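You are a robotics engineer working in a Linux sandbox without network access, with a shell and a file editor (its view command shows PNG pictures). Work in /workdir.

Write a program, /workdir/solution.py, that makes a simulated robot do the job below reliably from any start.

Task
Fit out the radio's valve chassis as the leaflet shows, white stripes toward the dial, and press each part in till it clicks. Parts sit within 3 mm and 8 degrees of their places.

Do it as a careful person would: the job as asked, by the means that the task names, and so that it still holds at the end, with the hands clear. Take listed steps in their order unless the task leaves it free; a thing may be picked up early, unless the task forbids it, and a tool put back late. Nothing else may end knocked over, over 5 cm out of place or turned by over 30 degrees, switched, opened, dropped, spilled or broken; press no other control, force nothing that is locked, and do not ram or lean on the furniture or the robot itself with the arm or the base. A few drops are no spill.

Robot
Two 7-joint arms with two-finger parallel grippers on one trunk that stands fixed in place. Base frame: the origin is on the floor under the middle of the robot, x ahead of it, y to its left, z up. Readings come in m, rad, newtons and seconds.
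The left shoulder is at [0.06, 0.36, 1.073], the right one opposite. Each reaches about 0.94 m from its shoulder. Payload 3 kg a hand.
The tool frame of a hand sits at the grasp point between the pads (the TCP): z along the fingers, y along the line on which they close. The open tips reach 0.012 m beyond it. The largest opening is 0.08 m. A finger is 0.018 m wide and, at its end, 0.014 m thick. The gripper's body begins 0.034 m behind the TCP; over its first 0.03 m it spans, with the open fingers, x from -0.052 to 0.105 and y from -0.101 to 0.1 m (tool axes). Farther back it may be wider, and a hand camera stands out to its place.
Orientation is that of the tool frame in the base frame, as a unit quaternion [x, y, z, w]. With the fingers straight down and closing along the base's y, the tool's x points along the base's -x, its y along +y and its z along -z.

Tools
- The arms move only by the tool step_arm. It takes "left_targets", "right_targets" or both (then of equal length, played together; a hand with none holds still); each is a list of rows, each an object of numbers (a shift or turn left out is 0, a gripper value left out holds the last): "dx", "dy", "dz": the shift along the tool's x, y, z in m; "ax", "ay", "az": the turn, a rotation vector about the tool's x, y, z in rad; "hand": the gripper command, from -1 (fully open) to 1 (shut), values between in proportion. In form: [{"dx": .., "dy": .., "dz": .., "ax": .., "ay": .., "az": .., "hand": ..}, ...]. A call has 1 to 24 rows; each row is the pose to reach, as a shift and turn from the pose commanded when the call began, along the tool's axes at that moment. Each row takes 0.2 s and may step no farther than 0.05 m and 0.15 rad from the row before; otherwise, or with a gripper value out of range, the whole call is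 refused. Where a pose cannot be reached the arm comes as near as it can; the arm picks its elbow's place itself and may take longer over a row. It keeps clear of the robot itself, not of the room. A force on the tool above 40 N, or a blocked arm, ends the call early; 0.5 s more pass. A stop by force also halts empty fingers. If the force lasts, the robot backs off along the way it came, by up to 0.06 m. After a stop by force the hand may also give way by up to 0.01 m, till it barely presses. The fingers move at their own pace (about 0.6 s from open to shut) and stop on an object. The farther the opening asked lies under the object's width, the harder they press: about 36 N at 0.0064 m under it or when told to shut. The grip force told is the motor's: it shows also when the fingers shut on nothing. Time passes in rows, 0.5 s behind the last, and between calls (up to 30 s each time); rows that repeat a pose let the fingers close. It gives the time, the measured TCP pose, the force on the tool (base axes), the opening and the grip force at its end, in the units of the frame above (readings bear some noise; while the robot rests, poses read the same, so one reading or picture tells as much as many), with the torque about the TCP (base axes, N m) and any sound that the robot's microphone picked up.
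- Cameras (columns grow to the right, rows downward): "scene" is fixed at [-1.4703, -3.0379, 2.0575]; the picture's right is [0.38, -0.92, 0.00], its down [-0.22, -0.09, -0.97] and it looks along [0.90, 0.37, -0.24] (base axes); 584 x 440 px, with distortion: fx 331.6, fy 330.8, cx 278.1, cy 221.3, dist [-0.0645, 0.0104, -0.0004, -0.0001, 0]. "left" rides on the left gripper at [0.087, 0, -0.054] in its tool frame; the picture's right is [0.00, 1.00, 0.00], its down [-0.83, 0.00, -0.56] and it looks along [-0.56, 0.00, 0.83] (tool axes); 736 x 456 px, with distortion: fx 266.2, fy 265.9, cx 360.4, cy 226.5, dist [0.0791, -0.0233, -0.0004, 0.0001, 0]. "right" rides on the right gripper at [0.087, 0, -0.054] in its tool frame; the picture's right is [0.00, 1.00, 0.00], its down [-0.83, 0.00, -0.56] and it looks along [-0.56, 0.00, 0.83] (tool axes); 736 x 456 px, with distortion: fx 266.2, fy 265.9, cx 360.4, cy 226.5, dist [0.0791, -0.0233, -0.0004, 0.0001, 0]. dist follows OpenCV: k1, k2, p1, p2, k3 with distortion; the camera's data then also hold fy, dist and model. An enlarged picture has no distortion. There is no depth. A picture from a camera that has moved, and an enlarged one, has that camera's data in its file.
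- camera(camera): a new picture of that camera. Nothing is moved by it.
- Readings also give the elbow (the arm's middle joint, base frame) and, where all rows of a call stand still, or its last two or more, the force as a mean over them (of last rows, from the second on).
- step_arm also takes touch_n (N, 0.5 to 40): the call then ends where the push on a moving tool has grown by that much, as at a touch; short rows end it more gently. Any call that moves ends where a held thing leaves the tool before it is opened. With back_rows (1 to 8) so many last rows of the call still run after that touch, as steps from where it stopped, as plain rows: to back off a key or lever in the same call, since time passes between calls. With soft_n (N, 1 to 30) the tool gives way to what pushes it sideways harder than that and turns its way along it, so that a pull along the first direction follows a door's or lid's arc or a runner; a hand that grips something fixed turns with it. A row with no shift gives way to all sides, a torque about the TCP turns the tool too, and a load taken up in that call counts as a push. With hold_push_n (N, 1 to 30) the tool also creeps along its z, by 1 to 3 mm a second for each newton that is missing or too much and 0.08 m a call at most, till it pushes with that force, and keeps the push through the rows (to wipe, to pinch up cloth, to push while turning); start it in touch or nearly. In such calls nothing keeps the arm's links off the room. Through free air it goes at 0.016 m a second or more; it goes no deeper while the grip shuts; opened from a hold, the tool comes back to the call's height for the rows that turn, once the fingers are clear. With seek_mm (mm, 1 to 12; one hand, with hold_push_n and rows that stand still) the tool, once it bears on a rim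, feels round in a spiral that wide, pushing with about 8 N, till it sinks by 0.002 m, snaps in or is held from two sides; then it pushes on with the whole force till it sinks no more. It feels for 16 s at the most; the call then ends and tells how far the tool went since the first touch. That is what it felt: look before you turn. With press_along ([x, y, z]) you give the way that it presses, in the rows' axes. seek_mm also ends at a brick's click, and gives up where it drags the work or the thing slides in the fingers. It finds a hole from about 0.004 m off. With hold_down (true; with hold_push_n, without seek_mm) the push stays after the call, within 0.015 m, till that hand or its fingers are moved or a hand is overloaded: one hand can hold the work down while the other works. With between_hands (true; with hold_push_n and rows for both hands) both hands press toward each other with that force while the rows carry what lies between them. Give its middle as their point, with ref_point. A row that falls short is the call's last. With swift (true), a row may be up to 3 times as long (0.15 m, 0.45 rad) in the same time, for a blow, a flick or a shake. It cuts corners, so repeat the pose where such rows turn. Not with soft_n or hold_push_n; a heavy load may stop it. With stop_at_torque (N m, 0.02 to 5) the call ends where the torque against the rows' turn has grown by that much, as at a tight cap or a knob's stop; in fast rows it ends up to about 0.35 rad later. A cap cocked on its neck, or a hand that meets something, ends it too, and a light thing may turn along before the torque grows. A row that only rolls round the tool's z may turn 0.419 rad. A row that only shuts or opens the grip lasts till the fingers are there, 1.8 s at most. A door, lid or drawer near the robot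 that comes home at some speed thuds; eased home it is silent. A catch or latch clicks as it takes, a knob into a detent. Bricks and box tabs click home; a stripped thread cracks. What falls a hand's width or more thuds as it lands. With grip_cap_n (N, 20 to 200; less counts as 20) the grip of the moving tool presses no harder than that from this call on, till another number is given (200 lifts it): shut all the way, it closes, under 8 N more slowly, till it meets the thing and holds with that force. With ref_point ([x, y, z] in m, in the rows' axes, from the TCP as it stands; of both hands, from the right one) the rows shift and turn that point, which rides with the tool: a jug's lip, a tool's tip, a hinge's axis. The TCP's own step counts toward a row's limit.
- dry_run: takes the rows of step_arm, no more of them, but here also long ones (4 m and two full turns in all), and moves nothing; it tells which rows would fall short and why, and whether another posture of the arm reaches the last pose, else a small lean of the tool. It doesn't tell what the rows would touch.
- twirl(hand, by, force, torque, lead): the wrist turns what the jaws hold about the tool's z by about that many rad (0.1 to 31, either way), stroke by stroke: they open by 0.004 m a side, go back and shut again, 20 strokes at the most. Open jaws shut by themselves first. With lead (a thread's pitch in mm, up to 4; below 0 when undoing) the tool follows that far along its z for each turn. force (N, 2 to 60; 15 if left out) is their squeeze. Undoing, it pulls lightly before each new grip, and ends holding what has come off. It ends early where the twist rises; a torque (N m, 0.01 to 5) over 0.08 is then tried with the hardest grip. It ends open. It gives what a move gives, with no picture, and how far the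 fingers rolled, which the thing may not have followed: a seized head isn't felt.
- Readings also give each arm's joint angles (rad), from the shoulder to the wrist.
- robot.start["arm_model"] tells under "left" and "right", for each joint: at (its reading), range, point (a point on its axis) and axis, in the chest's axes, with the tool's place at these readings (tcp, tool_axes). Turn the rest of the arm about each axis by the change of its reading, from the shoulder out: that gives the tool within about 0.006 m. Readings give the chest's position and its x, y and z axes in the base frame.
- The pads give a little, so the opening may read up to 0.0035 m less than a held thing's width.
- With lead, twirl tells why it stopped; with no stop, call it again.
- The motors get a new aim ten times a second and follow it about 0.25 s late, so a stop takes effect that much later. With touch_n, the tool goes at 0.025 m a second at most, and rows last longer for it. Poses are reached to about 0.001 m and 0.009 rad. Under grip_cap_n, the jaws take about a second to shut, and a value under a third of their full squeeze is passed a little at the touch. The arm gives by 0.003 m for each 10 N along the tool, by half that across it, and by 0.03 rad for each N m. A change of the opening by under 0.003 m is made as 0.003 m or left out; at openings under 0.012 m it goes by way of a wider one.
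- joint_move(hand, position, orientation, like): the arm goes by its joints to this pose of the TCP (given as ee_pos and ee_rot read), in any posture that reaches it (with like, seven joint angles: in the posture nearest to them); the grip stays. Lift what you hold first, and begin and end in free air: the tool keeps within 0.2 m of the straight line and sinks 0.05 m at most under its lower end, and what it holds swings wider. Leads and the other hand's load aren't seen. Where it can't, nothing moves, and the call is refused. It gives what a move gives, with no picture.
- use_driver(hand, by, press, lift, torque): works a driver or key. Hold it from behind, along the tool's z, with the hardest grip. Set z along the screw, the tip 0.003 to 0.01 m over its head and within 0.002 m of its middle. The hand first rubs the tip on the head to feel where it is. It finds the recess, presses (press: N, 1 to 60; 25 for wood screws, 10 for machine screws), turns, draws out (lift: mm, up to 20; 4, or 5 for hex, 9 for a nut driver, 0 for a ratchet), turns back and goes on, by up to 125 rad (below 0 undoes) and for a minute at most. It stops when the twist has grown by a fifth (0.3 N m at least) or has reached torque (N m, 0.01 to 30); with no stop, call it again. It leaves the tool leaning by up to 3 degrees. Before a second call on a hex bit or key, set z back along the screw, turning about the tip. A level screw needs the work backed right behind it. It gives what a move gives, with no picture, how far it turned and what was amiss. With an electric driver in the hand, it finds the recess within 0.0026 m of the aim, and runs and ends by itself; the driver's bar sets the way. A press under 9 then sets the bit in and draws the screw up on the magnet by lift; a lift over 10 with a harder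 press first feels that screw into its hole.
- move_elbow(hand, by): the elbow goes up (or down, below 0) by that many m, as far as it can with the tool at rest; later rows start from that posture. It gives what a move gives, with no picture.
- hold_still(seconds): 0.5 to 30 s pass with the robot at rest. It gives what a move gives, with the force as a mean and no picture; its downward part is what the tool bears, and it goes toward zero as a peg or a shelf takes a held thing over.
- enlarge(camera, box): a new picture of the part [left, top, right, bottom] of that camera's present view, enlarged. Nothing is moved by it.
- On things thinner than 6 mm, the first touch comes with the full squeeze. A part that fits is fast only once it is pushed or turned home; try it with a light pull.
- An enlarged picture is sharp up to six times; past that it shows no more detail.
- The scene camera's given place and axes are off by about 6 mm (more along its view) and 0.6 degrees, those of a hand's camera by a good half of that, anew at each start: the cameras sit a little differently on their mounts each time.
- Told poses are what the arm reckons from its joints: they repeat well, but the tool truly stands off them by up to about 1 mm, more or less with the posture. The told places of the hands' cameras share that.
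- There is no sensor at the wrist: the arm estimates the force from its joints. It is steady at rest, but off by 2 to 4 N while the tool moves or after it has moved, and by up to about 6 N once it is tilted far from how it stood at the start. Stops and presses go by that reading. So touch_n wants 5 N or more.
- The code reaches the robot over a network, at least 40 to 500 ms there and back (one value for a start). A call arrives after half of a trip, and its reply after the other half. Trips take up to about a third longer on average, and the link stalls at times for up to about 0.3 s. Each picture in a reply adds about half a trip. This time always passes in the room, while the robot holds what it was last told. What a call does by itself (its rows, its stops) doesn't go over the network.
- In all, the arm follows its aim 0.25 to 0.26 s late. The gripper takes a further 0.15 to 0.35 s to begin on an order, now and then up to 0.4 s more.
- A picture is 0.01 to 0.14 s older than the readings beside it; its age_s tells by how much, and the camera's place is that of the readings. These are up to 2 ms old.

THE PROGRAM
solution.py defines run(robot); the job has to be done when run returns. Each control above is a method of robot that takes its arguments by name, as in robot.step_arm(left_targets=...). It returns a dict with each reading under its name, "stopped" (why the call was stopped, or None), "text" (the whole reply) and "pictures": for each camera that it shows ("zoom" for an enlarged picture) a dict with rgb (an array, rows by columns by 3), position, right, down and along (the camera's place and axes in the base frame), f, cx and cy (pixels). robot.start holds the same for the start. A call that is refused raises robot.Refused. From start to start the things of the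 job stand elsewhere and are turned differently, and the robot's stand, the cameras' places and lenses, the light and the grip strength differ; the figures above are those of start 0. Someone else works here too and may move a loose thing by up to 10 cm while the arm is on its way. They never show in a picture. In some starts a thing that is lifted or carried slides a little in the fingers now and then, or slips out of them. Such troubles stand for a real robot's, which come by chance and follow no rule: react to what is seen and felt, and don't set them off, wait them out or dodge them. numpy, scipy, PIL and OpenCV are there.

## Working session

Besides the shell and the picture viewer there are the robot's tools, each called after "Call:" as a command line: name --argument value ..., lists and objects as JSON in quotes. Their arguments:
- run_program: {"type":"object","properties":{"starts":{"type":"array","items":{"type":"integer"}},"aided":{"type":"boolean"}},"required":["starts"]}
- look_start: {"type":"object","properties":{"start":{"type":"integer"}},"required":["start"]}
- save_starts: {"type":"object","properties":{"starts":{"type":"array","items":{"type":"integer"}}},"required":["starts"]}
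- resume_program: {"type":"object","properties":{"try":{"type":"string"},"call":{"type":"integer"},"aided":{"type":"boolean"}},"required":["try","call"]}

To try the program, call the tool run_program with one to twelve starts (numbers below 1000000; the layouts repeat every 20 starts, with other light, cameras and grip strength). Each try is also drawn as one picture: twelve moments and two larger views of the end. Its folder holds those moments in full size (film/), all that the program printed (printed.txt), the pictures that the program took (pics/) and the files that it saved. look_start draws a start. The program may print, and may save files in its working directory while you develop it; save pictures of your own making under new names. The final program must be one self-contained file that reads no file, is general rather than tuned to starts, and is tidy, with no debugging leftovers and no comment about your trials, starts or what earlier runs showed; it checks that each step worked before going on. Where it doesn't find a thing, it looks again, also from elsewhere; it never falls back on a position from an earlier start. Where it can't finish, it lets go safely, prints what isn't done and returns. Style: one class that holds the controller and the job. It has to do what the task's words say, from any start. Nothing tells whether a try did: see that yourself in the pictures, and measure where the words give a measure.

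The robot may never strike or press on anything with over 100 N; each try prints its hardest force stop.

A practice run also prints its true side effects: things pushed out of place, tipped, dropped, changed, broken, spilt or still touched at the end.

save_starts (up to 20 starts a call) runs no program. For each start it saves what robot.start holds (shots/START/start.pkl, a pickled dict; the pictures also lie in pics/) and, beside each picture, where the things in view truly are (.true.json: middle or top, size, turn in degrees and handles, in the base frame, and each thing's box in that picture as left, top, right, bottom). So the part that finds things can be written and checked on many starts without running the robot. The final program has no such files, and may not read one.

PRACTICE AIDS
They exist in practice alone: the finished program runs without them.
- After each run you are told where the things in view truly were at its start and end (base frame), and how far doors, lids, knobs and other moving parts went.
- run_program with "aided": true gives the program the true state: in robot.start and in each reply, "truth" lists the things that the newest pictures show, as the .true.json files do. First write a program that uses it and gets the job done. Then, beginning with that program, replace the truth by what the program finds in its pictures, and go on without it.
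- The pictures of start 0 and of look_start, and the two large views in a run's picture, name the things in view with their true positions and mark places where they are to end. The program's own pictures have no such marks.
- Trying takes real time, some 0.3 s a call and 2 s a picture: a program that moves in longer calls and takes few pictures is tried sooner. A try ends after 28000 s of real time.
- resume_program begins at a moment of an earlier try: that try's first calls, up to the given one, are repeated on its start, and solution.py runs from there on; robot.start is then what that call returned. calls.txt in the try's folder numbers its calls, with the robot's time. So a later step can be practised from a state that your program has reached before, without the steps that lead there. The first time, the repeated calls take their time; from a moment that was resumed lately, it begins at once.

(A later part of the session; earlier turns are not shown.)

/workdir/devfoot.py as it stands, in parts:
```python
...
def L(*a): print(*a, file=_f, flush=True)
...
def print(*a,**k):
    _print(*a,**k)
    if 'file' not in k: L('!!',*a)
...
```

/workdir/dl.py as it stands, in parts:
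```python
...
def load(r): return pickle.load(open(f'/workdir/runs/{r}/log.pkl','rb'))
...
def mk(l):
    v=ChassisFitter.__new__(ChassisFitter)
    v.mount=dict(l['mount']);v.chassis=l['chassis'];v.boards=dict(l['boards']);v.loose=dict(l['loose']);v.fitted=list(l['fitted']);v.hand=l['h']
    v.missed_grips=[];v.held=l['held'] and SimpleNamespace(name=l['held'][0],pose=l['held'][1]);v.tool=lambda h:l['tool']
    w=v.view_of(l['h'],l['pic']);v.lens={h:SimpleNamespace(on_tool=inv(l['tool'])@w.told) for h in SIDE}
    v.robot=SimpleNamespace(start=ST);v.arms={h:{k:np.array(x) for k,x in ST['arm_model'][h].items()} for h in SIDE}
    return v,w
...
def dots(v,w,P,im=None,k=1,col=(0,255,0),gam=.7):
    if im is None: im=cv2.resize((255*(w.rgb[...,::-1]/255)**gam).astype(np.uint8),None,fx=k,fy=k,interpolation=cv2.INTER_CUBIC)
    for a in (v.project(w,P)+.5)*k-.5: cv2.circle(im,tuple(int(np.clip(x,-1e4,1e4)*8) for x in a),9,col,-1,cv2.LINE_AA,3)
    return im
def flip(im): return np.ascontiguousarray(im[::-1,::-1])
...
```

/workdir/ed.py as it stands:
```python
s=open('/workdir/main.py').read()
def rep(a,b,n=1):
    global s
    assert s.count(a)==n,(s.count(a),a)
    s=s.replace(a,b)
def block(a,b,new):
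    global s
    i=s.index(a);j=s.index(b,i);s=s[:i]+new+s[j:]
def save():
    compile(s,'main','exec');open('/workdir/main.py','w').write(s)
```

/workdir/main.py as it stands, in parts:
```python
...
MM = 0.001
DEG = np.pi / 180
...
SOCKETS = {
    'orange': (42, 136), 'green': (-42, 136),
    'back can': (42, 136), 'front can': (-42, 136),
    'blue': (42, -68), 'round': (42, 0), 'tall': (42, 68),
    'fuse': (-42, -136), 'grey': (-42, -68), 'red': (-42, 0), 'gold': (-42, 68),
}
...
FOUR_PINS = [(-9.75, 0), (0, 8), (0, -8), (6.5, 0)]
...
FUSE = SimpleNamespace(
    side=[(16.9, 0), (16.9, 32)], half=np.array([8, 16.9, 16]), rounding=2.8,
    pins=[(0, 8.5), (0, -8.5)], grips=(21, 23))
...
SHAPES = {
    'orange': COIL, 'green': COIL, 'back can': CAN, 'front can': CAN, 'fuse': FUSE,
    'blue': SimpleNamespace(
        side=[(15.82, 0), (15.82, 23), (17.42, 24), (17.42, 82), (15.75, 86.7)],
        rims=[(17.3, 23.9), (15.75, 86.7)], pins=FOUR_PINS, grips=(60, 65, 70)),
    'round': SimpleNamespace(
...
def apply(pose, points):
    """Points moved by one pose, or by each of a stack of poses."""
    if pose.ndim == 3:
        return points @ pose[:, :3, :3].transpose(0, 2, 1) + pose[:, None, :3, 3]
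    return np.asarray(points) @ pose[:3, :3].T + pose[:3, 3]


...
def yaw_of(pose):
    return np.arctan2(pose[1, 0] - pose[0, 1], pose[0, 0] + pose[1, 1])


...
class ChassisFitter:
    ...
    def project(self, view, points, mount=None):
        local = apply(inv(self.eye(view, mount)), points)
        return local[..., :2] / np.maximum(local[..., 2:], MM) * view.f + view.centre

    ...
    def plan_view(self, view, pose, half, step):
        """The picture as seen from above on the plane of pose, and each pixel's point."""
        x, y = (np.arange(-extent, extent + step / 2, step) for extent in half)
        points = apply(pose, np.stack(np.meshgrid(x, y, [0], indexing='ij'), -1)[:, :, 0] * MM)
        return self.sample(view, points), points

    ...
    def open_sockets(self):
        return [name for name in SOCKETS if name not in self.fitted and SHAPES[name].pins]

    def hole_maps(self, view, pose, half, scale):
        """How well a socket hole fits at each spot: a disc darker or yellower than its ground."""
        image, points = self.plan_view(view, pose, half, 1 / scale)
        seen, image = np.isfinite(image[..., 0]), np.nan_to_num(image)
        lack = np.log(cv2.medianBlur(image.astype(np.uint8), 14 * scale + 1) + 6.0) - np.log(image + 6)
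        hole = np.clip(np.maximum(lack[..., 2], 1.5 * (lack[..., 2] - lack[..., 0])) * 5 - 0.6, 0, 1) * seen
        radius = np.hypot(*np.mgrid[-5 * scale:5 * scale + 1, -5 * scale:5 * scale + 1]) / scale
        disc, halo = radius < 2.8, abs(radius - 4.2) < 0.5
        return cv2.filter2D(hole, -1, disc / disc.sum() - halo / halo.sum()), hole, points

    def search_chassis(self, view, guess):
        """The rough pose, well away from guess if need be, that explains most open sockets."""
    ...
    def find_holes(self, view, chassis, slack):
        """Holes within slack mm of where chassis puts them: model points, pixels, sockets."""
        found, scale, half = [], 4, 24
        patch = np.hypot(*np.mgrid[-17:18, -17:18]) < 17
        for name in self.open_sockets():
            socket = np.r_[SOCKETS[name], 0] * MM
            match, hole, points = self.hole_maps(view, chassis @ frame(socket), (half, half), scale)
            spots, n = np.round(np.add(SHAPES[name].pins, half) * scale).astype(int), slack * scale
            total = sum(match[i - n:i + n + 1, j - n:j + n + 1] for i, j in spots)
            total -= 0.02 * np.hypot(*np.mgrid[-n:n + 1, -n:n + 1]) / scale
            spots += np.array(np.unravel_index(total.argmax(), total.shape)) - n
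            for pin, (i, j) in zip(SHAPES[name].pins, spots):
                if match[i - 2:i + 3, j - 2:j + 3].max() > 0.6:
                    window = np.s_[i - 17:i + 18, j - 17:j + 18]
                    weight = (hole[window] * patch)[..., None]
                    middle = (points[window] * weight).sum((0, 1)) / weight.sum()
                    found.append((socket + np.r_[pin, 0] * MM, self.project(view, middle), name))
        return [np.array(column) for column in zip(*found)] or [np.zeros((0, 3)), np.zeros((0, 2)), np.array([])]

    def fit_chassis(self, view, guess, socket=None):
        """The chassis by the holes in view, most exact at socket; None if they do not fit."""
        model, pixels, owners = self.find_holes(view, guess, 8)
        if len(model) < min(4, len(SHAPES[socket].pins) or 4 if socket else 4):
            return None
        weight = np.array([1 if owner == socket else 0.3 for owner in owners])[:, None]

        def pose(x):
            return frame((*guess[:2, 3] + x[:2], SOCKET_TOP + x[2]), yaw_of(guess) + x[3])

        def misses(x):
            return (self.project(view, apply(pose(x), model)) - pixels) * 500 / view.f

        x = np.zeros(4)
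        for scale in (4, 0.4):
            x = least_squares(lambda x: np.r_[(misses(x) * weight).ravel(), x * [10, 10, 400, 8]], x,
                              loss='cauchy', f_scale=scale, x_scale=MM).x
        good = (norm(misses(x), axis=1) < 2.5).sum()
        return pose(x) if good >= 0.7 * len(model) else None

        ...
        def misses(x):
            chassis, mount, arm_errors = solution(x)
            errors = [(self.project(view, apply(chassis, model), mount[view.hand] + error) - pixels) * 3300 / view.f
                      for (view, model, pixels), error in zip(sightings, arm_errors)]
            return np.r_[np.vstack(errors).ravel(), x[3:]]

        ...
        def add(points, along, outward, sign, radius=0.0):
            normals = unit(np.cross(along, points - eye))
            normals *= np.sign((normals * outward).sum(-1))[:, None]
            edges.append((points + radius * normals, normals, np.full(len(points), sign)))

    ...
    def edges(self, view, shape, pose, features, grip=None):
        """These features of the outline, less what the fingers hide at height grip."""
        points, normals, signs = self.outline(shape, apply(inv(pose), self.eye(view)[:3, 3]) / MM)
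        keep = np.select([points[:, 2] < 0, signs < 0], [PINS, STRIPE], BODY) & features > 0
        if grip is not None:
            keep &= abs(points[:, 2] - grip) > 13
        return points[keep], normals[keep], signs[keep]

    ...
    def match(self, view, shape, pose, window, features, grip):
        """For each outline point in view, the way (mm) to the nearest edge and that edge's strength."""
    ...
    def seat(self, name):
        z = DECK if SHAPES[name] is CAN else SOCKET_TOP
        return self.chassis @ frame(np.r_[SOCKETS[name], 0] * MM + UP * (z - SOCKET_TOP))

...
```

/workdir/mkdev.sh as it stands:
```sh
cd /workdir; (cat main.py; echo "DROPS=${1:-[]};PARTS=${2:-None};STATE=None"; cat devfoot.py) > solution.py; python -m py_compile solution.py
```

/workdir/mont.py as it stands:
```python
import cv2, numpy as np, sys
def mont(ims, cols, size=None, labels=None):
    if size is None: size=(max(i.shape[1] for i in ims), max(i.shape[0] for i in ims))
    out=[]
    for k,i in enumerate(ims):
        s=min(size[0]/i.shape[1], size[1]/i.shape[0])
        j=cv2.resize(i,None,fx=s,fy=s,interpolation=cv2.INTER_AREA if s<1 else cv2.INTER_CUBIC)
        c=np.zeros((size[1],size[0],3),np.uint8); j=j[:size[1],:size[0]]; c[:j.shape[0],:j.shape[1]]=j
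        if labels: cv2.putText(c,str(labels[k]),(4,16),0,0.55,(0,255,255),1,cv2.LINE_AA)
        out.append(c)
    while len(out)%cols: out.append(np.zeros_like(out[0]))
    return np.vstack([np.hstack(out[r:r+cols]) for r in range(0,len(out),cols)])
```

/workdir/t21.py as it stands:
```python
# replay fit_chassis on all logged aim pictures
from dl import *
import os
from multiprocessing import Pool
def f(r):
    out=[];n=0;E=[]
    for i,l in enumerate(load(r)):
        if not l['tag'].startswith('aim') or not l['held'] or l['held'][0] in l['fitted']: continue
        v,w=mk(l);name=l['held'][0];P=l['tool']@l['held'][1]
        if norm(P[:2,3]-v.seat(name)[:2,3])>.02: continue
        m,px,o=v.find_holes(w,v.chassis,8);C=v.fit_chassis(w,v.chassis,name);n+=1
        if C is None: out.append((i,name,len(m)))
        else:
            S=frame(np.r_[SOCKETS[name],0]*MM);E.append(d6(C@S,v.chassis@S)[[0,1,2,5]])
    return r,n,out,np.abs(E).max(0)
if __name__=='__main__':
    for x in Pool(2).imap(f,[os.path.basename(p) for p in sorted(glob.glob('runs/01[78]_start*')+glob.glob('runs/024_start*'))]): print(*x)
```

View /workdir/v/a.png

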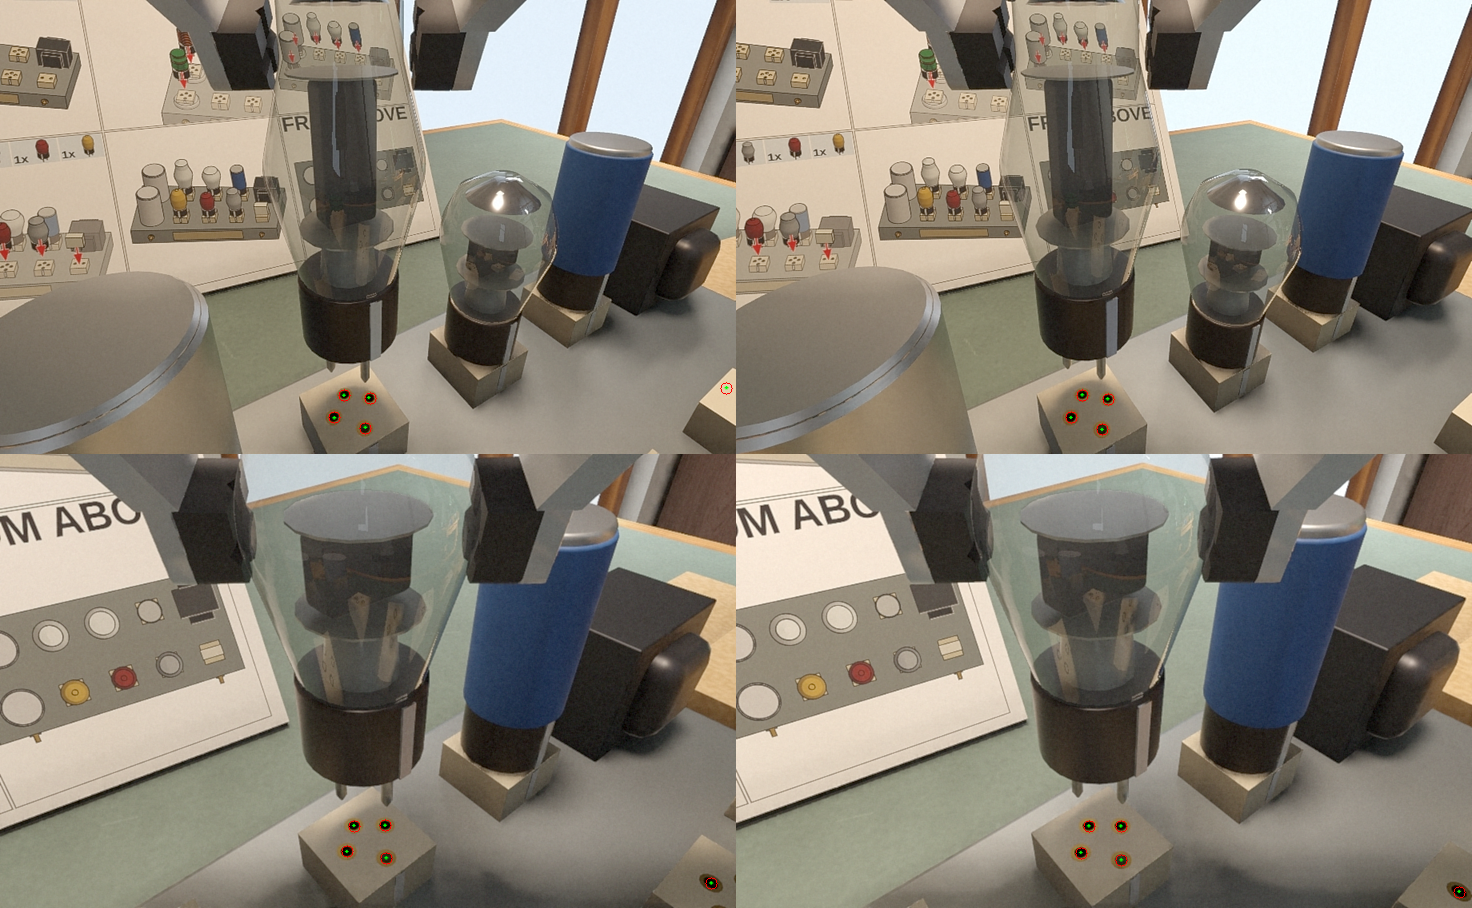

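```bash
cd /workdir && cat > e5.py <<'E'
from ed import *
rep('''            for pin, (i, j) in zip(SHAPES[name].pins, spots):
                if match[i - 2:i + 3, j - 2:j + 3].max() > 0.6:
                    window = np.s_[i - 17:i + 18, j - 17:j + 18]
                    weight = (hole[window] * patch)[..., None]
                    middle = (points[window] * weight).sum((0, 1)) / weight.sum()
                    found.append((socket + np.r_[pin, 0] * MM, self.project(view, middle), name))
''','''            holes = []
            for pin, (i, j) in zip(SHAPES[name].pins, spots):
                if match[i - 2:i + 3, j - 2:j + 3].max() > 0.6:
                    window = np.s_[i - 17:i + 18, j - 17:j + 18]
                    weight = (hole[window] * patch)[..., None]
                    middle = (points[window] * weight).sum((0, 1)) / weight.sum()
                    holes.append((socket + np.r_[pin, 0] * MM, self.project(view, middle), name))
            if len(holes) > len(spots) / 2:  # a stray hole may be anything
                found += holes
''')
rep('''        if len(model) < min(4, len(SHAPES[socket].pins) or 4 if socket else 4):
''','''        if len(model) < (2 if socket == 'fuse' else 4):
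''')
save()
E
python e5.py && sed -i "s/01\[78\]_start/01[478]_start/" t21.py && python t21.py
```

```text
014_start11 15 [(44, 'blue', 3)] [1.9 1.3 0.9 1.3]
014_start15 15 [] [1.5 1.2 0.9 0.5]
014_start16 14 [] [3.7 1.7 2.  0.3]
014_start17 22 [(52, 'blue', 3), (68, 'tall', 3)] [2.8 1.7 1.1 0.5]
014_start18 15 [] [0.8 0.8 0.3 0.1]
014_start19 16 [] [3.1 2.8 0.8 0.7]
014_start25 2 [] [0.6 0.9 0.1 0. ]
014_start34 13 [(52, 'tall', 3), (59, 'tall', 3), (66, 'tall', 3), (73, 'tall', 3), (80, 'tall', 3)] [0.6 0.5 0.5 0.3]
014_start5 14 [] [2.5 0.6 1.4 0.1]
014_start6 2 [] [0.6 0.2 0.3 0.1]
017_start11 20 [] [0.8 0.5 0.5 0.2]
017_start16 20 [] [1.8 1.4 3.4 1.1]
017_start17 15 [] [1.2 0.5 0.9 0.3]
017_start25 14 [] [0.4 0.8 0.4 0.1]
017_start34 13 [] [1.2 0.8 0.6 0.2]
017_start6 13 [] [0.8 0.8 0.9 0.2]
018_start2 9 [] [1.3 0.8 0.8 0.1]
018_start3 9 [] [0.5 0.6 0.4 0.2]
018_start4 13 [] [0.8 0.6 0.4 0.2]
018_start7 13 [] [0.8 1.  0.5 0.2]
024_start20 23 [(40, 'front can', 0), (52, 'front can', 0), (64, 'front can', 0), (76, 'front can', 0), (88, 'front can', 0), (100, 'front can', 0), (112, 'front can', 0), (124, 'front can', 0), (146, 'front can', 0)] [2.3 1.2 2.9 2.3]
024_start21 13 [] [0.8 0.4 0.6 0.1]
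024_start22 15 [] [1.9 1.8 0.8 0.2]
024_start23 13 [] [0.6 0.9 0.5 0.2]
024_start24 15 [(47, 'tall', 0)] [0.9 0.6 0.4 0.3]
024_start26 14 [] [0.5 0.9 1.  0.4]
```

```bash
cd /workdir && cp main.py main_v3.py && sh mkdev.sh && grep -c PARKING solution.py
```

```text
2
```

Call:
run_program --starts '[40,43,46,27,28,29]' --aided true

```text
start 40: the program ran to its end; ended at 637 s after 360 calls; force stops 0; side effects: none; picture: runs/025_start40/film.png
truly, at the start (base frame, m): valve chassis middle [0.77, 0.109, 0.79], turned -87.0 degrees; gold radio valve middle [0.675, 0.369, 0.805], turned -104.0 degrees; red radio valve middle [0.649, 0.498, 0.8], turned -59.0 degrees; grey radio valve middle [0.662, 0.434, 0.808], turned -69.0 degrees; tall clear radio valve middle [0.72, 0.513, 0.818], turned -49.0 degrees; round clear radio valve middle [0.733, 0.448, 0.806], turned -94.0 degrees; green coil middle [0.65, -0.264, 0.797], turned -72.0 degrees; orange coil middle [0.667, -0.133, 0.797], turned -117.0 degrees; blue capacitor middle [0.739, -0.142, 0.806], turned -82.0 degrees; white fuse plug middle [0.658, -0.198, 0.78], turned -97.0 degrees; screening can middle [0.809, -0.178, 0.798], turned -97.0 degrees; screening can middle [0.799, -0.257, 0.798], turned -97.0 degrees; valve board middle [0.733, 0.448, 0.756], turned -79.0 degrees; coil board middle [0.731, -0.208, 0.756], turned -97.0 degrees
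truly, at the end (base frame, m): valve chassis middle [0.77, 0.109, 0.79], turned -87.0 degrees; gold radio valve middle [0.731, 0.175, 0.837], turned -87.0 degrees; red radio valve middle [0.734, 0.107, 0.832], turned -86.0 degrees; grey radio valve middle [0.738, 0.039, 0.84], turned -87.0 degrees; tall clear radio valve middle [0.814, 0.179, 0.85], turned -86.0 degrees; round clear radio valve middle [0.818, 0.112, 0.838], turned -87.0 degrees; orange coil middle [0.811, 0.247, 0.829], turned -87.0 degrees; blue capacitor middle [0.822, 0.044, 0.838], turned -87.0 degrees; white fuse plug middle [0.742, -0.029, 0.812], turned -87.0 degrees; screening can middle [0.811, 0.247, 0.831], turned -86.0 degrees; screening can middle [0.727, 0.243, 0.831], turned -86.0 degrees; valve board middle [0.733, 0.448, 0.756], turned -79.0 degrees
fuse: it does not sit right
All parts are fitted.

start 43: the program ran to its end; ended at 777 s after 350 calls; force stops 0; side effects: none; picture: runs/025_start43/film.png
truly, at the start (base frame, m): valve chassis middle [0.792, 0.11, 0.79], turned -95.0 degrees; gold radio valve middle [0.702, 0.379, 0.805], turned -123.0 degrees; red radio valve middle [0.72, 0.509, 0.8], turned -78.0 degrees; grey radio valve middle [0.711, 0.444, 0.808], turned -88.0 degrees; tall clear radio valve middle [0.793, 0.499, 0.818], turned -68.0 degrees; round clear radio valve middle [0.784, 0.434, 0.806], turned -113.0 degrees; green coil middle [0.653, -0.279, 0.797], turned -68.0 degrees; orange coil middle [0.661, -0.147, 0.797], turned -113.0 degrees; blue capacitor middle [0.734, -0.151, 0.806], turned -78.0 degrees; white fuse plug middle [0.657, -0.213, 0.78], turned -93.0 degrees; screening can middle [0.806, -0.181, 0.798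], turned -93.0 degrees; screening can middle [0.802, -0.261, 0.798], turned -93.0 degrees; coil board middle [0.73, -0.217, 0.756], turned -93.0 degrees
truly, at the end (base frame, m): valve chassis middle [0.792, 0.11, 0.79], turned -95.0 degrees; gold radio valve middle [0.762, 0.181, 0.837], turned -95.0 degrees; red radio valve middle [0.756, 0.113, 0.832], turned -95.0 degrees; grey radio valve middle [0.751, 0.046, 0.84], turned -95.0 degrees; tall clear radio valve middle [0.846, 0.174, 0.85], turned -96.0 degrees; round clear radio valve middle [0.84, 0.106, 0.838], turned -94.0 degrees; green coil middle [0.768, 0.249, 0.829], turned -95.0 degrees; orange coil middle [0.851, 0.242, 0.829], turned -95.0 degrees; blue capacitor middle [0.834, 0.039, 0.838], turned -95.0 degrees; white fuse plug middle [0.745, -0.022, 0.812], turned -95.0 degrees; screening can middle [0.851, 0.242, 0.831], turned -93.0 degrees; screening can middle [0.768, 0.249, 0.831], turned -94.0 degrees
All parts are fitted.

start 46: the program ran to its end; ended at 657 s after 340 calls; force stops 0; side effects: none; picture: runs/025_start46/film.png
truly, at the start (base frame, m): valve chassis middle [0.776, 0.115, 0.79], turned -89.0 degrees; gold radio valve middle [0.679, 0.383, 0.805], turned -121.0 degrees; red radio valve middle [0.692, 0.514, 0.8], turned -76.0 degrees; grey radio valve middle [0.686, 0.448, 0.808], turned -86.0 degrees; tall clear radio valve middle [0.765, 0.507, 0.818], turned -66.0 degrees; round clear radio valve middle [0.758, 0.441, 0.806], turned -111.0 degrees; green coil middle [0.667, -0.27, 0.797], turned -70.0 degrees; orange coil middle [0.678, -0.138, 0.797], turned -115.0 degrees; blue capacitor middle [0.751, -0.144, 0.806], turned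 -80.0 degrees; white fuse plug middle [0.673, -0.204, 0.78], turned -95.0 degrees; screening can middle [0.822, -0.177, 0.798], turned -95.0 degrees; screening can middle [0.816, -0.256, 0.798], turned -95.0 degrees; coil board middle [0.745, -0.21, 0.756], turned -95.0 degrees; valve board middle [0.758, 0.441, 0.756], turned -96.0 degrees
truly, at the end (base frame, m): valve chassis middle [0.776, 0.115, 0.79], turned -89.0 degrees; gold radio valve middle [0.739, 0.182, 0.837], turned -89.0 degrees; red radio valve middle [0.74, 0.114, 0.832], turned -89.0 degrees; grey radio valve middle [0.741, 0.046, 0.84], turned -89.0 degrees; tall clear radio valve middle [0.823, 0.183, 0.85], turned -90.0 degrees; round clear radio valve middle [0.824, 0.115, 0.838], turned -89.0 degrees; green coil middle [0.738, 0.25, 0.829], turned -89.0 degrees; orange coil middle [0.822, 0.251, 0.829], turned -89.0 degrees; blue capacitor middle [0.825, 0.047, 0.838], turned -89.0 degrees; white fuse plug middle [0.741, -0.022, 0.812], turned -89.0 degrees; screening can middle [0.822, 0.251, 0.831], turned -90.0 degrees; screening can middle [0.738, 0.25, 0.831], turned -90.0 degrees; valve board middle [0.758, 0.441, 0.756], turned -96.0 degrees
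All parts are fitted.

start 27: the program ran to its end; ended at 734 s after 377 calls; force stops 0; side effects: none; picture: runs/025_start27/film.png
truly, at the start (base frame, m): valve chassis middle [0.77, 0.111, 0.79], turned -90.0 degrees; gold radio valve middle [0.666, 0.381, 0.805], turned -121.0 degrees; red radio valve middle [0.68, 0.512, 0.8], turned -76.0 degrees; grey radio valve middle [0.673, 0.446, 0.808], turned -86.0 degrees; tall clear radio valve middle [0.753, 0.504, 0.818], turned -66.0 degrees; round clear radio valve middle [0.746, 0.439, 0.806], turned -111.0 degrees; green coil middle [0.677, -0.286, 0.797], turned -63.0 degrees; orange coil middle [0.672, -0.154, 0.797], turned -108.0 degrees; blue capacitor middle [0.745, -0.151, 0.806], turned -73.0 degrees; white fuse plug middle [0.674, -0.22, 0.78], turned -88.0 degrees; screening can middle [0.82, -0.174, 0.798], turned -88.0 degrees; screening can middle [0.823, -0.254, 0.798], turned -88.0 degrees; coil board middle [0.747, -0.217, 0.756], turned -88.0 degrees; valve board middle [0.746, 0.439, 0.756], turned -96.0 degrees
truly, at the end (base frame, m): valve chassis middle [0.77, 0.111, 0.79], turned -90.0 degrees; gold radio valve middle [0.734, 0.178, 0.837], turned -90.0 degrees; red radio valve middle [0.734, 0.11, 0.832], turned -89.0 degrees; grey radio valve middle [0.735, 0.042, 0.84], turned -90.0 degrees; tall clear radio valve middle [0.818, 0.179, 0.85], turned -90.0 degrees; round clear radio valve middle [0.818, 0.111, 0.838], turned -89.0 degrees; orange coil middle [0.817, 0.247, 0.829], turned -90.0 degrees; blue capacitor middle [0.819, 0.043, 0.839], turned -90.0 degrees; white fuse plug middle [0.735, -0.025, 0.813], turned -90.0 degrees; screening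 can middle [0.817, 0.247, 0.831], turned -89.0 degrees; screening can middle [0.733, 0.246, 0.831], turned -88.0 degrees; valve board middle [0.746, 0.439, 0.756], turned -96.0 degrees
All parts are fitted.

start 28: the program ran to its end; ended at 753 s after 370 calls; force stops 0; side effects: none; picture: runs/025_start28/film.png
truly, at the start (base frame, m): valve chassis middle [0.763, 0.122, 0.79], turned -93.0 degrees; gold radio valve middle [0.645, 0.385, 0.805], turned -110.0 degrees; red radio valve middle [0.634, 0.517, 0.8], turned -65.0 degrees; grey radio valve middle [0.639, 0.451, 0.808], turned -75.0 degrees; tall clear radio valve middle [0.706, 0.523, 0.818], turned -55.0 degrees; round clear radio valve middle [0.712, 0.457, 0.806], turned -100.0 degrees; green coil middle [0.671, -0.284, 0.797], turned -64.0 degrees; orange coil middle [0.668, -0.152, 0.797], turned -109.0 degrees; blue capacitor middle [0.741, -0.151, 0.806], turned -74.0 degrees; white fuse plug middle [0.67, -0.218, 0.78], turned -89.0 degrees; screening can middle [0.816, -0.175, 0.798], turned -89.0 degrees; screening can middle [0.817, -0.255, 0.798], turned -89.0 degrees; valve board middle [0.712, 0.457, 0.756], turned -85.0 degrees; coil board middle [0.743, -0.217, 0.756], turned -89.0 degrees
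truly, at the end (base frame, m): valve chassis middle [0.763, 0.122, 0.79], turned -93.0 degrees; gold radio valve middle [0.73, 0.191, 0.837], turned -93.0 degrees; red radio valve middle [0.727, 0.123, 0.832], turned -93.0 degrees; grey radio valve middle [0.724, 0.056, 0.84], turned -93.0 degrees; tall clear radio valve middle [0.814, 0.187, 0.85], turned -94.0 degrees; round clear radio valve middle [0.811, 0.119, 0.838], turned -92.0 degrees; orange coil middle [0.818, 0.255, 0.829], turned -93.0 degrees; blue capacitor middle [0.808, 0.051, 0.838], turned -92.0 degrees; white fuse plug middle [0.72, -0.012, 0.812], turned -93.0 degrees; screening can middle [0.818, 0.255, 0.831], turned -94.0 degrees; screening can middle [0.734, 0.259, 0.831], turned -94.0 degrees; valve board middle [0.712, 0.457, 0.756], turned -85.0 degrees
All parts are fitted.

start 29: the program ran to its end; ended at 932 s after 471 calls; force stops 0; side effects: none; picture: runs/025_start29/film.png
truly, at the start (base frame, m): valve chassis middle [0.79, 0.11, 0.79], turned -94.0 degrees; gold radio valve middle [0.635, 0.384, 0.805], turned -114.0 degrees; red radio valve middle [0.633, 0.516, 0.8], turned -69.0 degrees; grey radio valve middle [0.634, 0.45, 0.808], turned -79.0 degrees; tall clear radio valve middle [0.706, 0.517, 0.818], turned -59.0 degrees; round clear radio valve middle [0.707, 0.451, 0.806], turned -104.0 degrees; green coil middle [0.675, -0.266, 0.797], turned -65.0 degrees; orange coil middle [0.675, -0.134, 0.797], turned -110.0 degrees; blue capacitor middle [0.748, -0.134, 0.806], turned -75.0 degrees; white fuse plug middle [0.675, -0.2, 0.78], turned -90.0 degrees; screening can middle [0.822, -0.16, 0.798], turned -90.0 degrees; screening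 can middle [0.822, -0.24, 0.798], turned -90.0 degrees; coil board middle [0.748, -0.2, 0.756], turned -90.0 degrees; valve board middle [0.707, 0.451, 0.756], turned -89.0 degrees
truly, at the end (base frame, m): valve chassis middle [0.79, 0.11, 0.79], turned -94.0 degrees; gold radio valve middle [0.759, 0.181, 0.837], turned -94.0 degrees; red radio valve middle [0.754, 0.113, 0.832], turned -94.0 degrees; grey radio valve middle [0.749, 0.045, 0.84], turned -94.0 degrees; tall clear radio valve middle [0.842, 0.175, 0.85], turned -95.0 degrees; round clear radio valve middle [0.838, 0.107, 0.838], turned -94.0 degrees; green coil middle [0.763, 0.249, 0.829], turned -95.0 degrees; orange coil middle [0.847, 0.243, 0.829], turned -94.0 degrees; blue capacitor middle [0.833, 0.039, 0.838], turned -94.0 degrees; white fuse plug middle [0.744, -0.023, 0.812], turned -94.0 degrees; screening can middle [0.847, 0.243, 0.831], turned -94.0 degrees; screening can middle [0.763, 0.249, 0.831], turned -94.0 degrees; valve board middle [0.707, 0.451, 0.756], turned -89.0 degrees
blue: its place is not seen
blue: its place is not seen
All parts are fitted.
```

```bash
cd /workdir && cp main.py solution.py; grep -m1 -B9 -A5 "not sit right" runs/025_start40/dev.txt | cut -c1-150; echo; grep -m1 -B12 -A3 "not seen" runs/025_start29/dev.txt | cut -c1-150; grep "^blue" runs/025_start29/dev.txt; grep -n "stopped\|leant\|REFUSED" runs/025_start*/dev.txt | cut -c1-200 | head
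```

```text
fuse left seat h23 y0 t25 m16 cpu 0 t 433.4
  spot#48  [-1.5 -1.   0.3] q0.72 err[ 0.   0.4 -0. ] yaw-1 tilt0
  spot#49  [-0.9  0.   0.2] q0.78 err[-0.8  0.6 -0. ] yaw-0 tilt0
  held#50 [ 0.1 -0.4 -0.4 -0.   0.  -0.2] q0.92 err[-0.7  0.4 -0.1] yaw-0 tilt0 w 0.034
  chassis [ 0.1 -0.2  0.   0. ]
  push 6 gap 11.1 [-3.2, 0.2, 3.1]
   > heard: snap t 471.1
  push 22 gap -0.2 [-2.4, -0.2, 5.1]
  spot#51  [ 3.1 -0.8  0.3] q0.59 err[ 2.4 -0.1 -0. ] yaw0 tilt0
!! fuse: it does not sit right
  chassis [ 0.2 -0.4 -0.1  0. ]
board coils [732.0 -206.9 752.0 y-8.0] # 53
  SEARCH fuse True [742.5 -28.6 803.2 y3.8] axis [ 0.  0. 10.] err[ 0.5  0.4 -0.8] yaw1 tilt0 # 59 cpu 16
grey left seat h75 y20 t30 m15 cpu 0 t 503.2
  spot#60  [-1.4  3.3 -0.7] q0.88 err[-0.5  0.6 -0. ] yaw0 tilt0

  spot#35  [ 0.2 -0.  -0. ] q0.78 err[ 1.2 -0.4 -0.1] yaw0 tilt0
blue left seat h60 y-40 t30 m17 cpu 0 t 347.9
  spot#36  [-0.3 -0.2  0.3] q0.94 err[ 0.7 -0.2 -0. ] yaw0 tilt0
  spot#37  [-0.2  0.1 -0.1] q0.93 err[ 0.5 -0.2 -0. ] yaw0 tilt0
  held#38 [ 0.3 -0.9 -0.1 -0.1 -0.3 -0.1] q0.91 err[0.8 0.4 1. ] yaw0 tilt0 w 0.0348
  chassis None
  held#39 [-0.1  0.4 -0.  -0.1 -0.   0.3] q0.91 err[ 0.6 -0.2  0.9] yaw0 tilt1 w 0.0348
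  chassis None
  held#40 [-0.2 -0.3  0.3 -0.   0.   0.1] q0.90 err[0.8 0.1 0.3] yaw-0 tilt1 w 0.0348
  chassis None
  held#41 [-0.   0.   0.  -0.   0.  -0.2] q0.91 err[-0.  0.  0.] yaw-0 tilt1 w 0.0348
  chassis None
!! blue: its place is not seen
  held#42 [-0.2  0.2 -0.3  0.1 -0.   0. ] q0.95 err[ 0.4  0.1 -0.2] yaw0 tilt1 w 0.0348
  spot#42 pocket [ 0.   0.7 -0. ] q0.63 
  push 6 gap -0.1 [0.4, 2.0, 0.1]
blue left seat h60 y-40 t30 m17 cpu 0 t 347.9
blue left seat h60 y-40 t30 m17 cpu 0 t 458.4
blue left seat h60 y-30 t30 m17 cpu 0 t 577.4
```

```bash
cd /workdir && python - <<'E'
from dl import *
np.set_printoptions(precision=2)
ims=[];L=load('025_start29')
for i in (38,41):
    l=L[i];v,w=mk(l)
    m,px,o=v.find_holes(w,v.chassis,8);print(len(m),o)
    P=apply(v.chassis,np.array([np.r_[np.add(SOCKETS[k],p),0]*MM for k in v.open_sockets() for p in SHAPES[k].pins]))
    im=dots(v,w,P)
    for a in px: cv2.circle(im,tuple(int(x) for x in a),6,(0,0,255),1)
    ims.append(flip(im))
l=L[38];v,w=mk(l);match,hole,_=v.hole_maps(w,v.seat('blue'),(24,24),4);img=np.nan_to_num(v.plan_view(w,v.seat('blue'),(24,24),.25)[0])
print([round(float(match[i-6:i+7,j-6:j+7].max()),2) for i,j in np.round(np.add(FOUR_PINS,24)*4).astype(int)])
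t=np.hstack([np.clip(img[...,::-1]*2,0,255),np.dstack([hole*255]*3),np.dstack([np.clip(match,0,1)*255]*3)]).astype(np.uint8)
ims.append(cv2.resize(cv2.copyMakeBorder(t,0,160,0,0,0),ims[0].shape[1::-1]))
l=load('025_start40')[51];v,w=mk(l);ims.append(cv2.resize(flip(dots(v,w,apply(v.seat('fuse'),v.edges(w,FUSE,v.seat('fuse'),3,23)[0]*MM))),ims[0].shape[1::-1]))
cv2.imwrite('v/a.png',np.vstack([np.hstack(ims[:2]),np.hstack(ims[2:])]))
E
```

```text
3 ['blue' 'blue' 'blue']
0 []
[0.43, 0.8, 0.77, 0.93]
```

View /workdir/v/a.png

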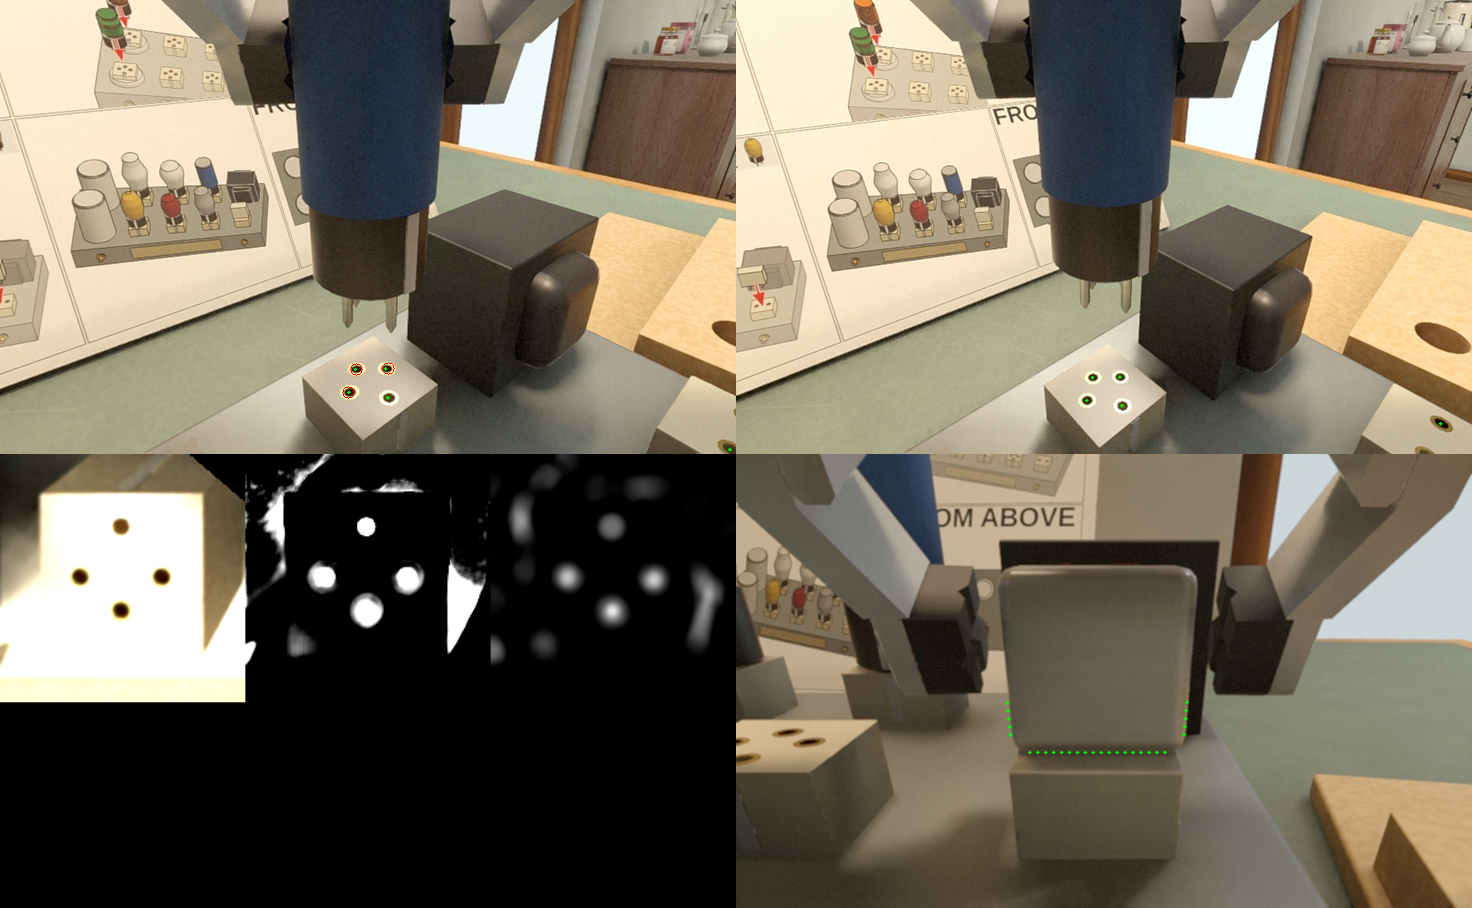

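```bash
cd /workdir && cat > e6.py <<'E'
from ed import *
rep('''        disc, halo = radius < 2.8, abs(radius - 4.2) < 0.5
''','''        disc = (radius < 1.8) + 0.25 * (radius < 2.8)  # the brass rim counts less, as it may glint
        halo = abs(radius - 4.2) < 0.5
''')
save()
E
python e6.py && sed -i "s/glob.glob('runs\/01\[478\]_start\*')+glob.glob('runs\/024_start\*')/glob.glob('runs\/017_start*')+glob.glob('runs\/02[45]_start*')/" t21.py && python t21.py && cat > t22.py <<'E'
# replay calibration pictures: search_chassis + hole counts, new vs old template
from dl import *
import os,main_v3
from multiprocessing import Pool
def f(r):
    o=''
    for i,l in enumerate(load(r)[:14]):
        if not l['tag'].startswith('calibrate'): continue
        v,w=mk(l);t=[t for t in l['truth'] if 'chassis' in t['name']][0]
        first=i==0 or not o or last!=l['h'];last=l['h']
        g=v.search_chassis(w,v.chassis) if first else v.chassis
        m,px,_=v.find_holes(w,g,7);v.__class__=main_v3.ChassisFitter;m0,px0,_=v.find_holes(w,g,7)
        d=norm(px-px0,axis=1).max() if len(m)==len(m0) else -1
        o+=f' {len(m)}/{len(m0)}:{d:.1f}'+(f'({norm(g[:2,3]-t["centre"][:2])*1000:.0f}mm)' if first else '')
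    return r+o
if __name__=='__main__':
    for x in Pool(2).imap(f,[os.path.basename(p) for p in sorted(glob.glob('runs/017_start*')+glob.glob('runs/02[45]_start*'))]): print(x)
E
python t22.py
```

```text
017_start11 20 [] [0.8 0.5 0.5 0.5]
017_start16 20 [] [1.8 1.4 3.4 1.1]
017_start17 15 [] [1.2 0.5 0.9 0.3]
017_start25 14 [] [0.4 0.8 0.4 0.1]
017_start34 13 [] [1.2 0.8 0.6 0.2]
017_start6 13 [] [0.8 0.8 0.9 0.2]
024_start20 23 [(40, 'front can', 0), (52, 'front can', 0), (64, 'front can', 0), (76, 'front can', 0), (88, 'front can', 0), (100, 'front can', 0), (112, 'front can', 0), (124, 'front can', 0), (146, 'front can', 0)] [2.3 1.2 2.9 2.3]
024_start21 13 [] [0.8 0.4 0.6 0.1]
024_start22 15 [] [1.9 1.8 0.8 0.2]
024_start23 13 [] [0.6 0.9 0.5 0.2]
024_start24 15 [(47, 'tall', 0)] [0.9 0.6 0.4 0.3]
024_start26 14 [] [0.5 0.9 1.  0.4]
025_start27 15 [] [1.  0.5 0.6 0.1]
025_start28 13 [] [0.4 0.5 0.4 0.1]
025_start29 24 [] [3.4 2.5 4.6 1. ]
025_start40 13 [] [0.5 0.8 0.6 0.1]
025_start43 13 [] [0.7 0.5 0.5 0.1]
025_start46 13 [] [0.4 0.8 0.4 0.2]
017_start11 34/33:-1.0(2mm) 34/34:0.0 34/34:0.0 30/30:0.0 34/34:0.0(7mm) 34/34:0.0 34/34:0.0 34/34:0.0
017_start16 34/34:0.0(4mm) 34/34:0.0 34/34:0.0 34/34:0.0 34/34:0.0(6mm) 34/34:0.0 34/34:0.0 32/32:0.0
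017_start17 34/32:-1.0(4mm) 34/34:0.0 34/34:0.0 33/33:0.0 34/34:0.0(7mm) 34/34:0.0 34/34:0.0 34/34:0.0
017_start25 34/34:0.0(3mm) 34/34:0.0 34/34:0.0 30/30:0.0 34/34:0.0(6mm) 34/34:0.0 34/34:0.0 34/34:0.0
017_start34 34/34:0.0(7mm) 34/34:0.0 34/34:0.0 30/30:0.0 34/34:0.0(4mm) 34/34:0.0 34/34:0.0 34/34:0.0
017_start6 34/34:0.0(2mm) 34/34:0.0 34/34:0.0 34/34:0.0 34/34:0.0(5mm) 34/34:0.0 34/34:0.0 34/34:0.0
024_start20 34/34:0.0(8mm) 34/34:0.0 34/34:0.0 34/34:0.0 34/34:0.0(11mm) 34/34:0.0 34/34:0.0 32/32:0.0
024_start21 30/30:0.0(9mm) 34/34:0.0 34/34:0.0 30/30:0.0 34/34:0.0(8mm) 34/34:0.0 34/34:0.0 34/34:0.0
024_start22 34/34:0.0(8mm) 34/34:0.0 34/34:0.0 30/30:0.0 34/34:0.0(7mm) 34/34:0.0 34/34:0.0 32/32:0.0
024_start23 34/34:0.0(3mm) 34/34:0.0 34/34:0.0 34/34:0.0 34/34:0.0(7mm) 34/34:0.0 34/34:0.0 32/32:0.0
024_start24 33/33:0.0(6mm) 34/34:0.0 34/34:0.0 33/30:-1.0 34/34:0.0(9mm) 34/34:0.0 34/34:0.0 34/34:0.0
024_start26 34/34:0.0(9mm) 34/34:0.0 34/34:0.0 34/33:-1.0 34/34:0.0(4mm) 34/34:0.0 34/34:0.0 32/32:0.0
025_start27 34/34:0.0(1mm) 34/34:0.0 34/34:0.0 34/34:0.0 34/34:0.0(4mm) 34/34:0.0 34/34:0.0 32/32:0.0
025_start28 34/34:0.0(9mm) 34/34:0.0 34/34:0.0 34/34:0.0 34/34:0.0(6mm) 34/34:0.0 34/34:0.0 32/32:0.0
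025_start29 34/34:0.0(5mm) 34/34:0.0 34/34:0.0 30/30:0.0 34/30:-1.0(7mm) 34/34:0.0 34/34:0.0 32/32:0.0
025_start40 34/34:0.0(5mm) 34/34:0.0 34/34:0.0 34/34:0.0 34/34:0.0(7mm) 34/34:0.0 34/34:0.0 34/34:0.0
025_start43 34/34:0.0(3mm) 34/34:0.0 34/34:0.0 30/30:0.0 34/34:0.0(9mm) 34/34:0.0 34/34:0.0 32/32:0.0
025_start46 34/34:0.0(9mm) 34/34:0.0 34/34:0.0 33/33:0.0 34/29:-1.0(6mm) 34/34:0.0 34/34:0.0 34/34:0.0
```

```bash
cd /workdir && cat > t23.py <<'E'
from dl import *
np.set_printoptions(precision=1)
for r in ('025_start29','017_start16','024_start22'):
  for i,l in enumerate(load(r)):
    if not l['tag'].startswith('aim') or not l['held']: continue
    v,w=mk(l);n=l['held'][0];P=l['tool']@l['held'][1]
    if norm(P[:2,3]-v.seat(n)[:2,3])>.02: continue
    C=v.fit_chassis(w,v.chassis,n);t=[t for t in l['truth'] if 'chassis' in t['name']][0]
    if C is None: print(r,i,n,None);continue
    if abs(C[2,3]-.804)>.0013 or abs(yaw_of(C)/DEG-t['yaw']-90)>.9:
        m,px,o=v.find_holes(w,v.chassis,8)
        print(r,i,n,[str(x)[:2] for x in o],'yaw %.1f'%(yaw_of(C)/DEG),t['yaw']+90,'z %.1f'%(C[2,3]*1000),((v.project(w,apply(C,m))-px)*500/w.f).ravel(),px[4:].astype(int).tolist())
E
python t23.py
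```

```text
025_start29 38 blue ['bl', 'bl', 'bl', 'bl'] yaw -5.0 -4.0 z 808.5 [-0.  -0.3 -0.2  0.1  0.7  0.   0.   1.6] []
025_start29 39 blue ['bl', 'bl', 'bl', 'bl'] yaw -4.4 -4.0 z 805.5 [ 0.  -0.1 -0.1  0.1  0.2  0.  -1.4 -0.1] []
025_start29 101 gold ['go', 'go', 'go', 'go'] yaw -4.1 -4.0 z 806.5 [ 0.1  0.  -0.2  0.3 -0.1 -0.1  0.2 -0.1] []
```

```bash
cd /workdir && cp main.py main_v3.py && cat > e7.py <<'E'
from ed import *
rep('''        x = np.zeros(4)
        for scale in (4, 0.4):
            x = least_squares(lambda x: np.r_[(misses(x) * weight).ravel(), x * [10, 10, 400, 8]], x,
                              loss='cauchy', f_scale=scale, x_scale=MM).x
''','''        def costs(x, scale):
            return np.r_[scale * np.arcsinh(misses(x) * weight / scale).ravel(), x * [10, 10, 400, 8]]

        x = np.zeros(4)
        for scale in (4, 0.3):
            x = least_squares(costs, x, x_scale=MM, args=[scale]).x
''')
rep('''        return cv2.filter2D(hole, -1, disc / disc.sum() - halo / halo.sum()), hole, points
''','''        core = hole * (1 + 4 * np.clip(lack.mean(-1) - 0.3, 0, 1))
        return cv2.filter2D(hole, -1, disc / disc.sum() - halo / halo.sum()), core, points
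''')
rep('''        """How well a socket hole fits at each spot: a disc darker or yellower than its ground."""
''','''        """For each spot: how well a socket hole fits there, as a disc darker or yellower than its
        ground; how much the spot counts toward the middle of a hole; and its point."""
''')
rep("match, hole, points = self.hole_maps","match, core, points = self.hole_maps")
rep("(hole[window] * patch)","(core[window] * patch)")
save()
E
python e7.py && cat > t23.py <<'E'
from dl import *
import os,main_v3
from multiprocessing import Pool
np.set_printoptions(precision=2)
def f(r):
  out=[]
  for i,l in enumerate(load(r)):
    cal=l['tag'].startswith('calibrate') and i in (2,3,6,7)
    if not cal and (not l['tag'].startswith('aim') or not l['held']): continue
    v,w=mk(l);n=None
    if not cal:
        n=l['held'][0];P=l['tool']@l['held'][1]
        if norm(P[:2,3]-v.seat(n)[:2,3])>.02: continue
    row=[cal]
    for cls in (main.ChassisFitter,main_v3.ChassisFitter):
        v.__class__=cls;C=v.fit_chassis(w,v.chassis,n)
        if C is None: row+=[np.nan]*3;continue
        t=[t for t in l['truth'] if 'chassis' in t['name']][0];m,px,o=v.find_holes(w,v.chassis,8)
        row+=[np.sqrt(np.mean(((v.project(w,apply(C,m))-px)*500/w.f)**2)),abs(C[2,3]*1000-804),abs(yaw_of(C)/DEG-t['yaw']-90)]
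    out.append(row)
  return out
if __name__=='__main__':
    A=np.array(sum(Pool(2).map(f,[os.path.basename(p) for p in sorted(glob.glob('runs/017_start*')+glob.glob('runs/02[45]_start*'))]),[]),float)
    for c in (0,1):
        B=A[A[:,0]==c,1:];print(len(B),'nan',np.isnan(B).sum(0));print(np.nanmean(B,0),np.nanquantile(B,.95,axis=0),np.nanmax(B,0),sep='\n')
E
python t23.py
```

```text
279 nan [10 10 10 10 10 10]
[0.16 0.19 0.21 0.21 0.25 0.21]
[0.69 0.54 0.47 0.85 0.61 0.48]
[2.09 0.9  0.63 2.28 4.55 1.03]
72 nan [0 0 0 0 0 0]
[0.08 0.23 0.23 0.09 0.23 0.23]
[0.14 0.55 0.51 0.15 0.59 0.51]
[0.26 1.23 0.58 0.25 1.37 0.58]
```

```bash
cd /workdir && cp main.py main_v3.py && sh mkdev.sh
```

```text
(no output)
```

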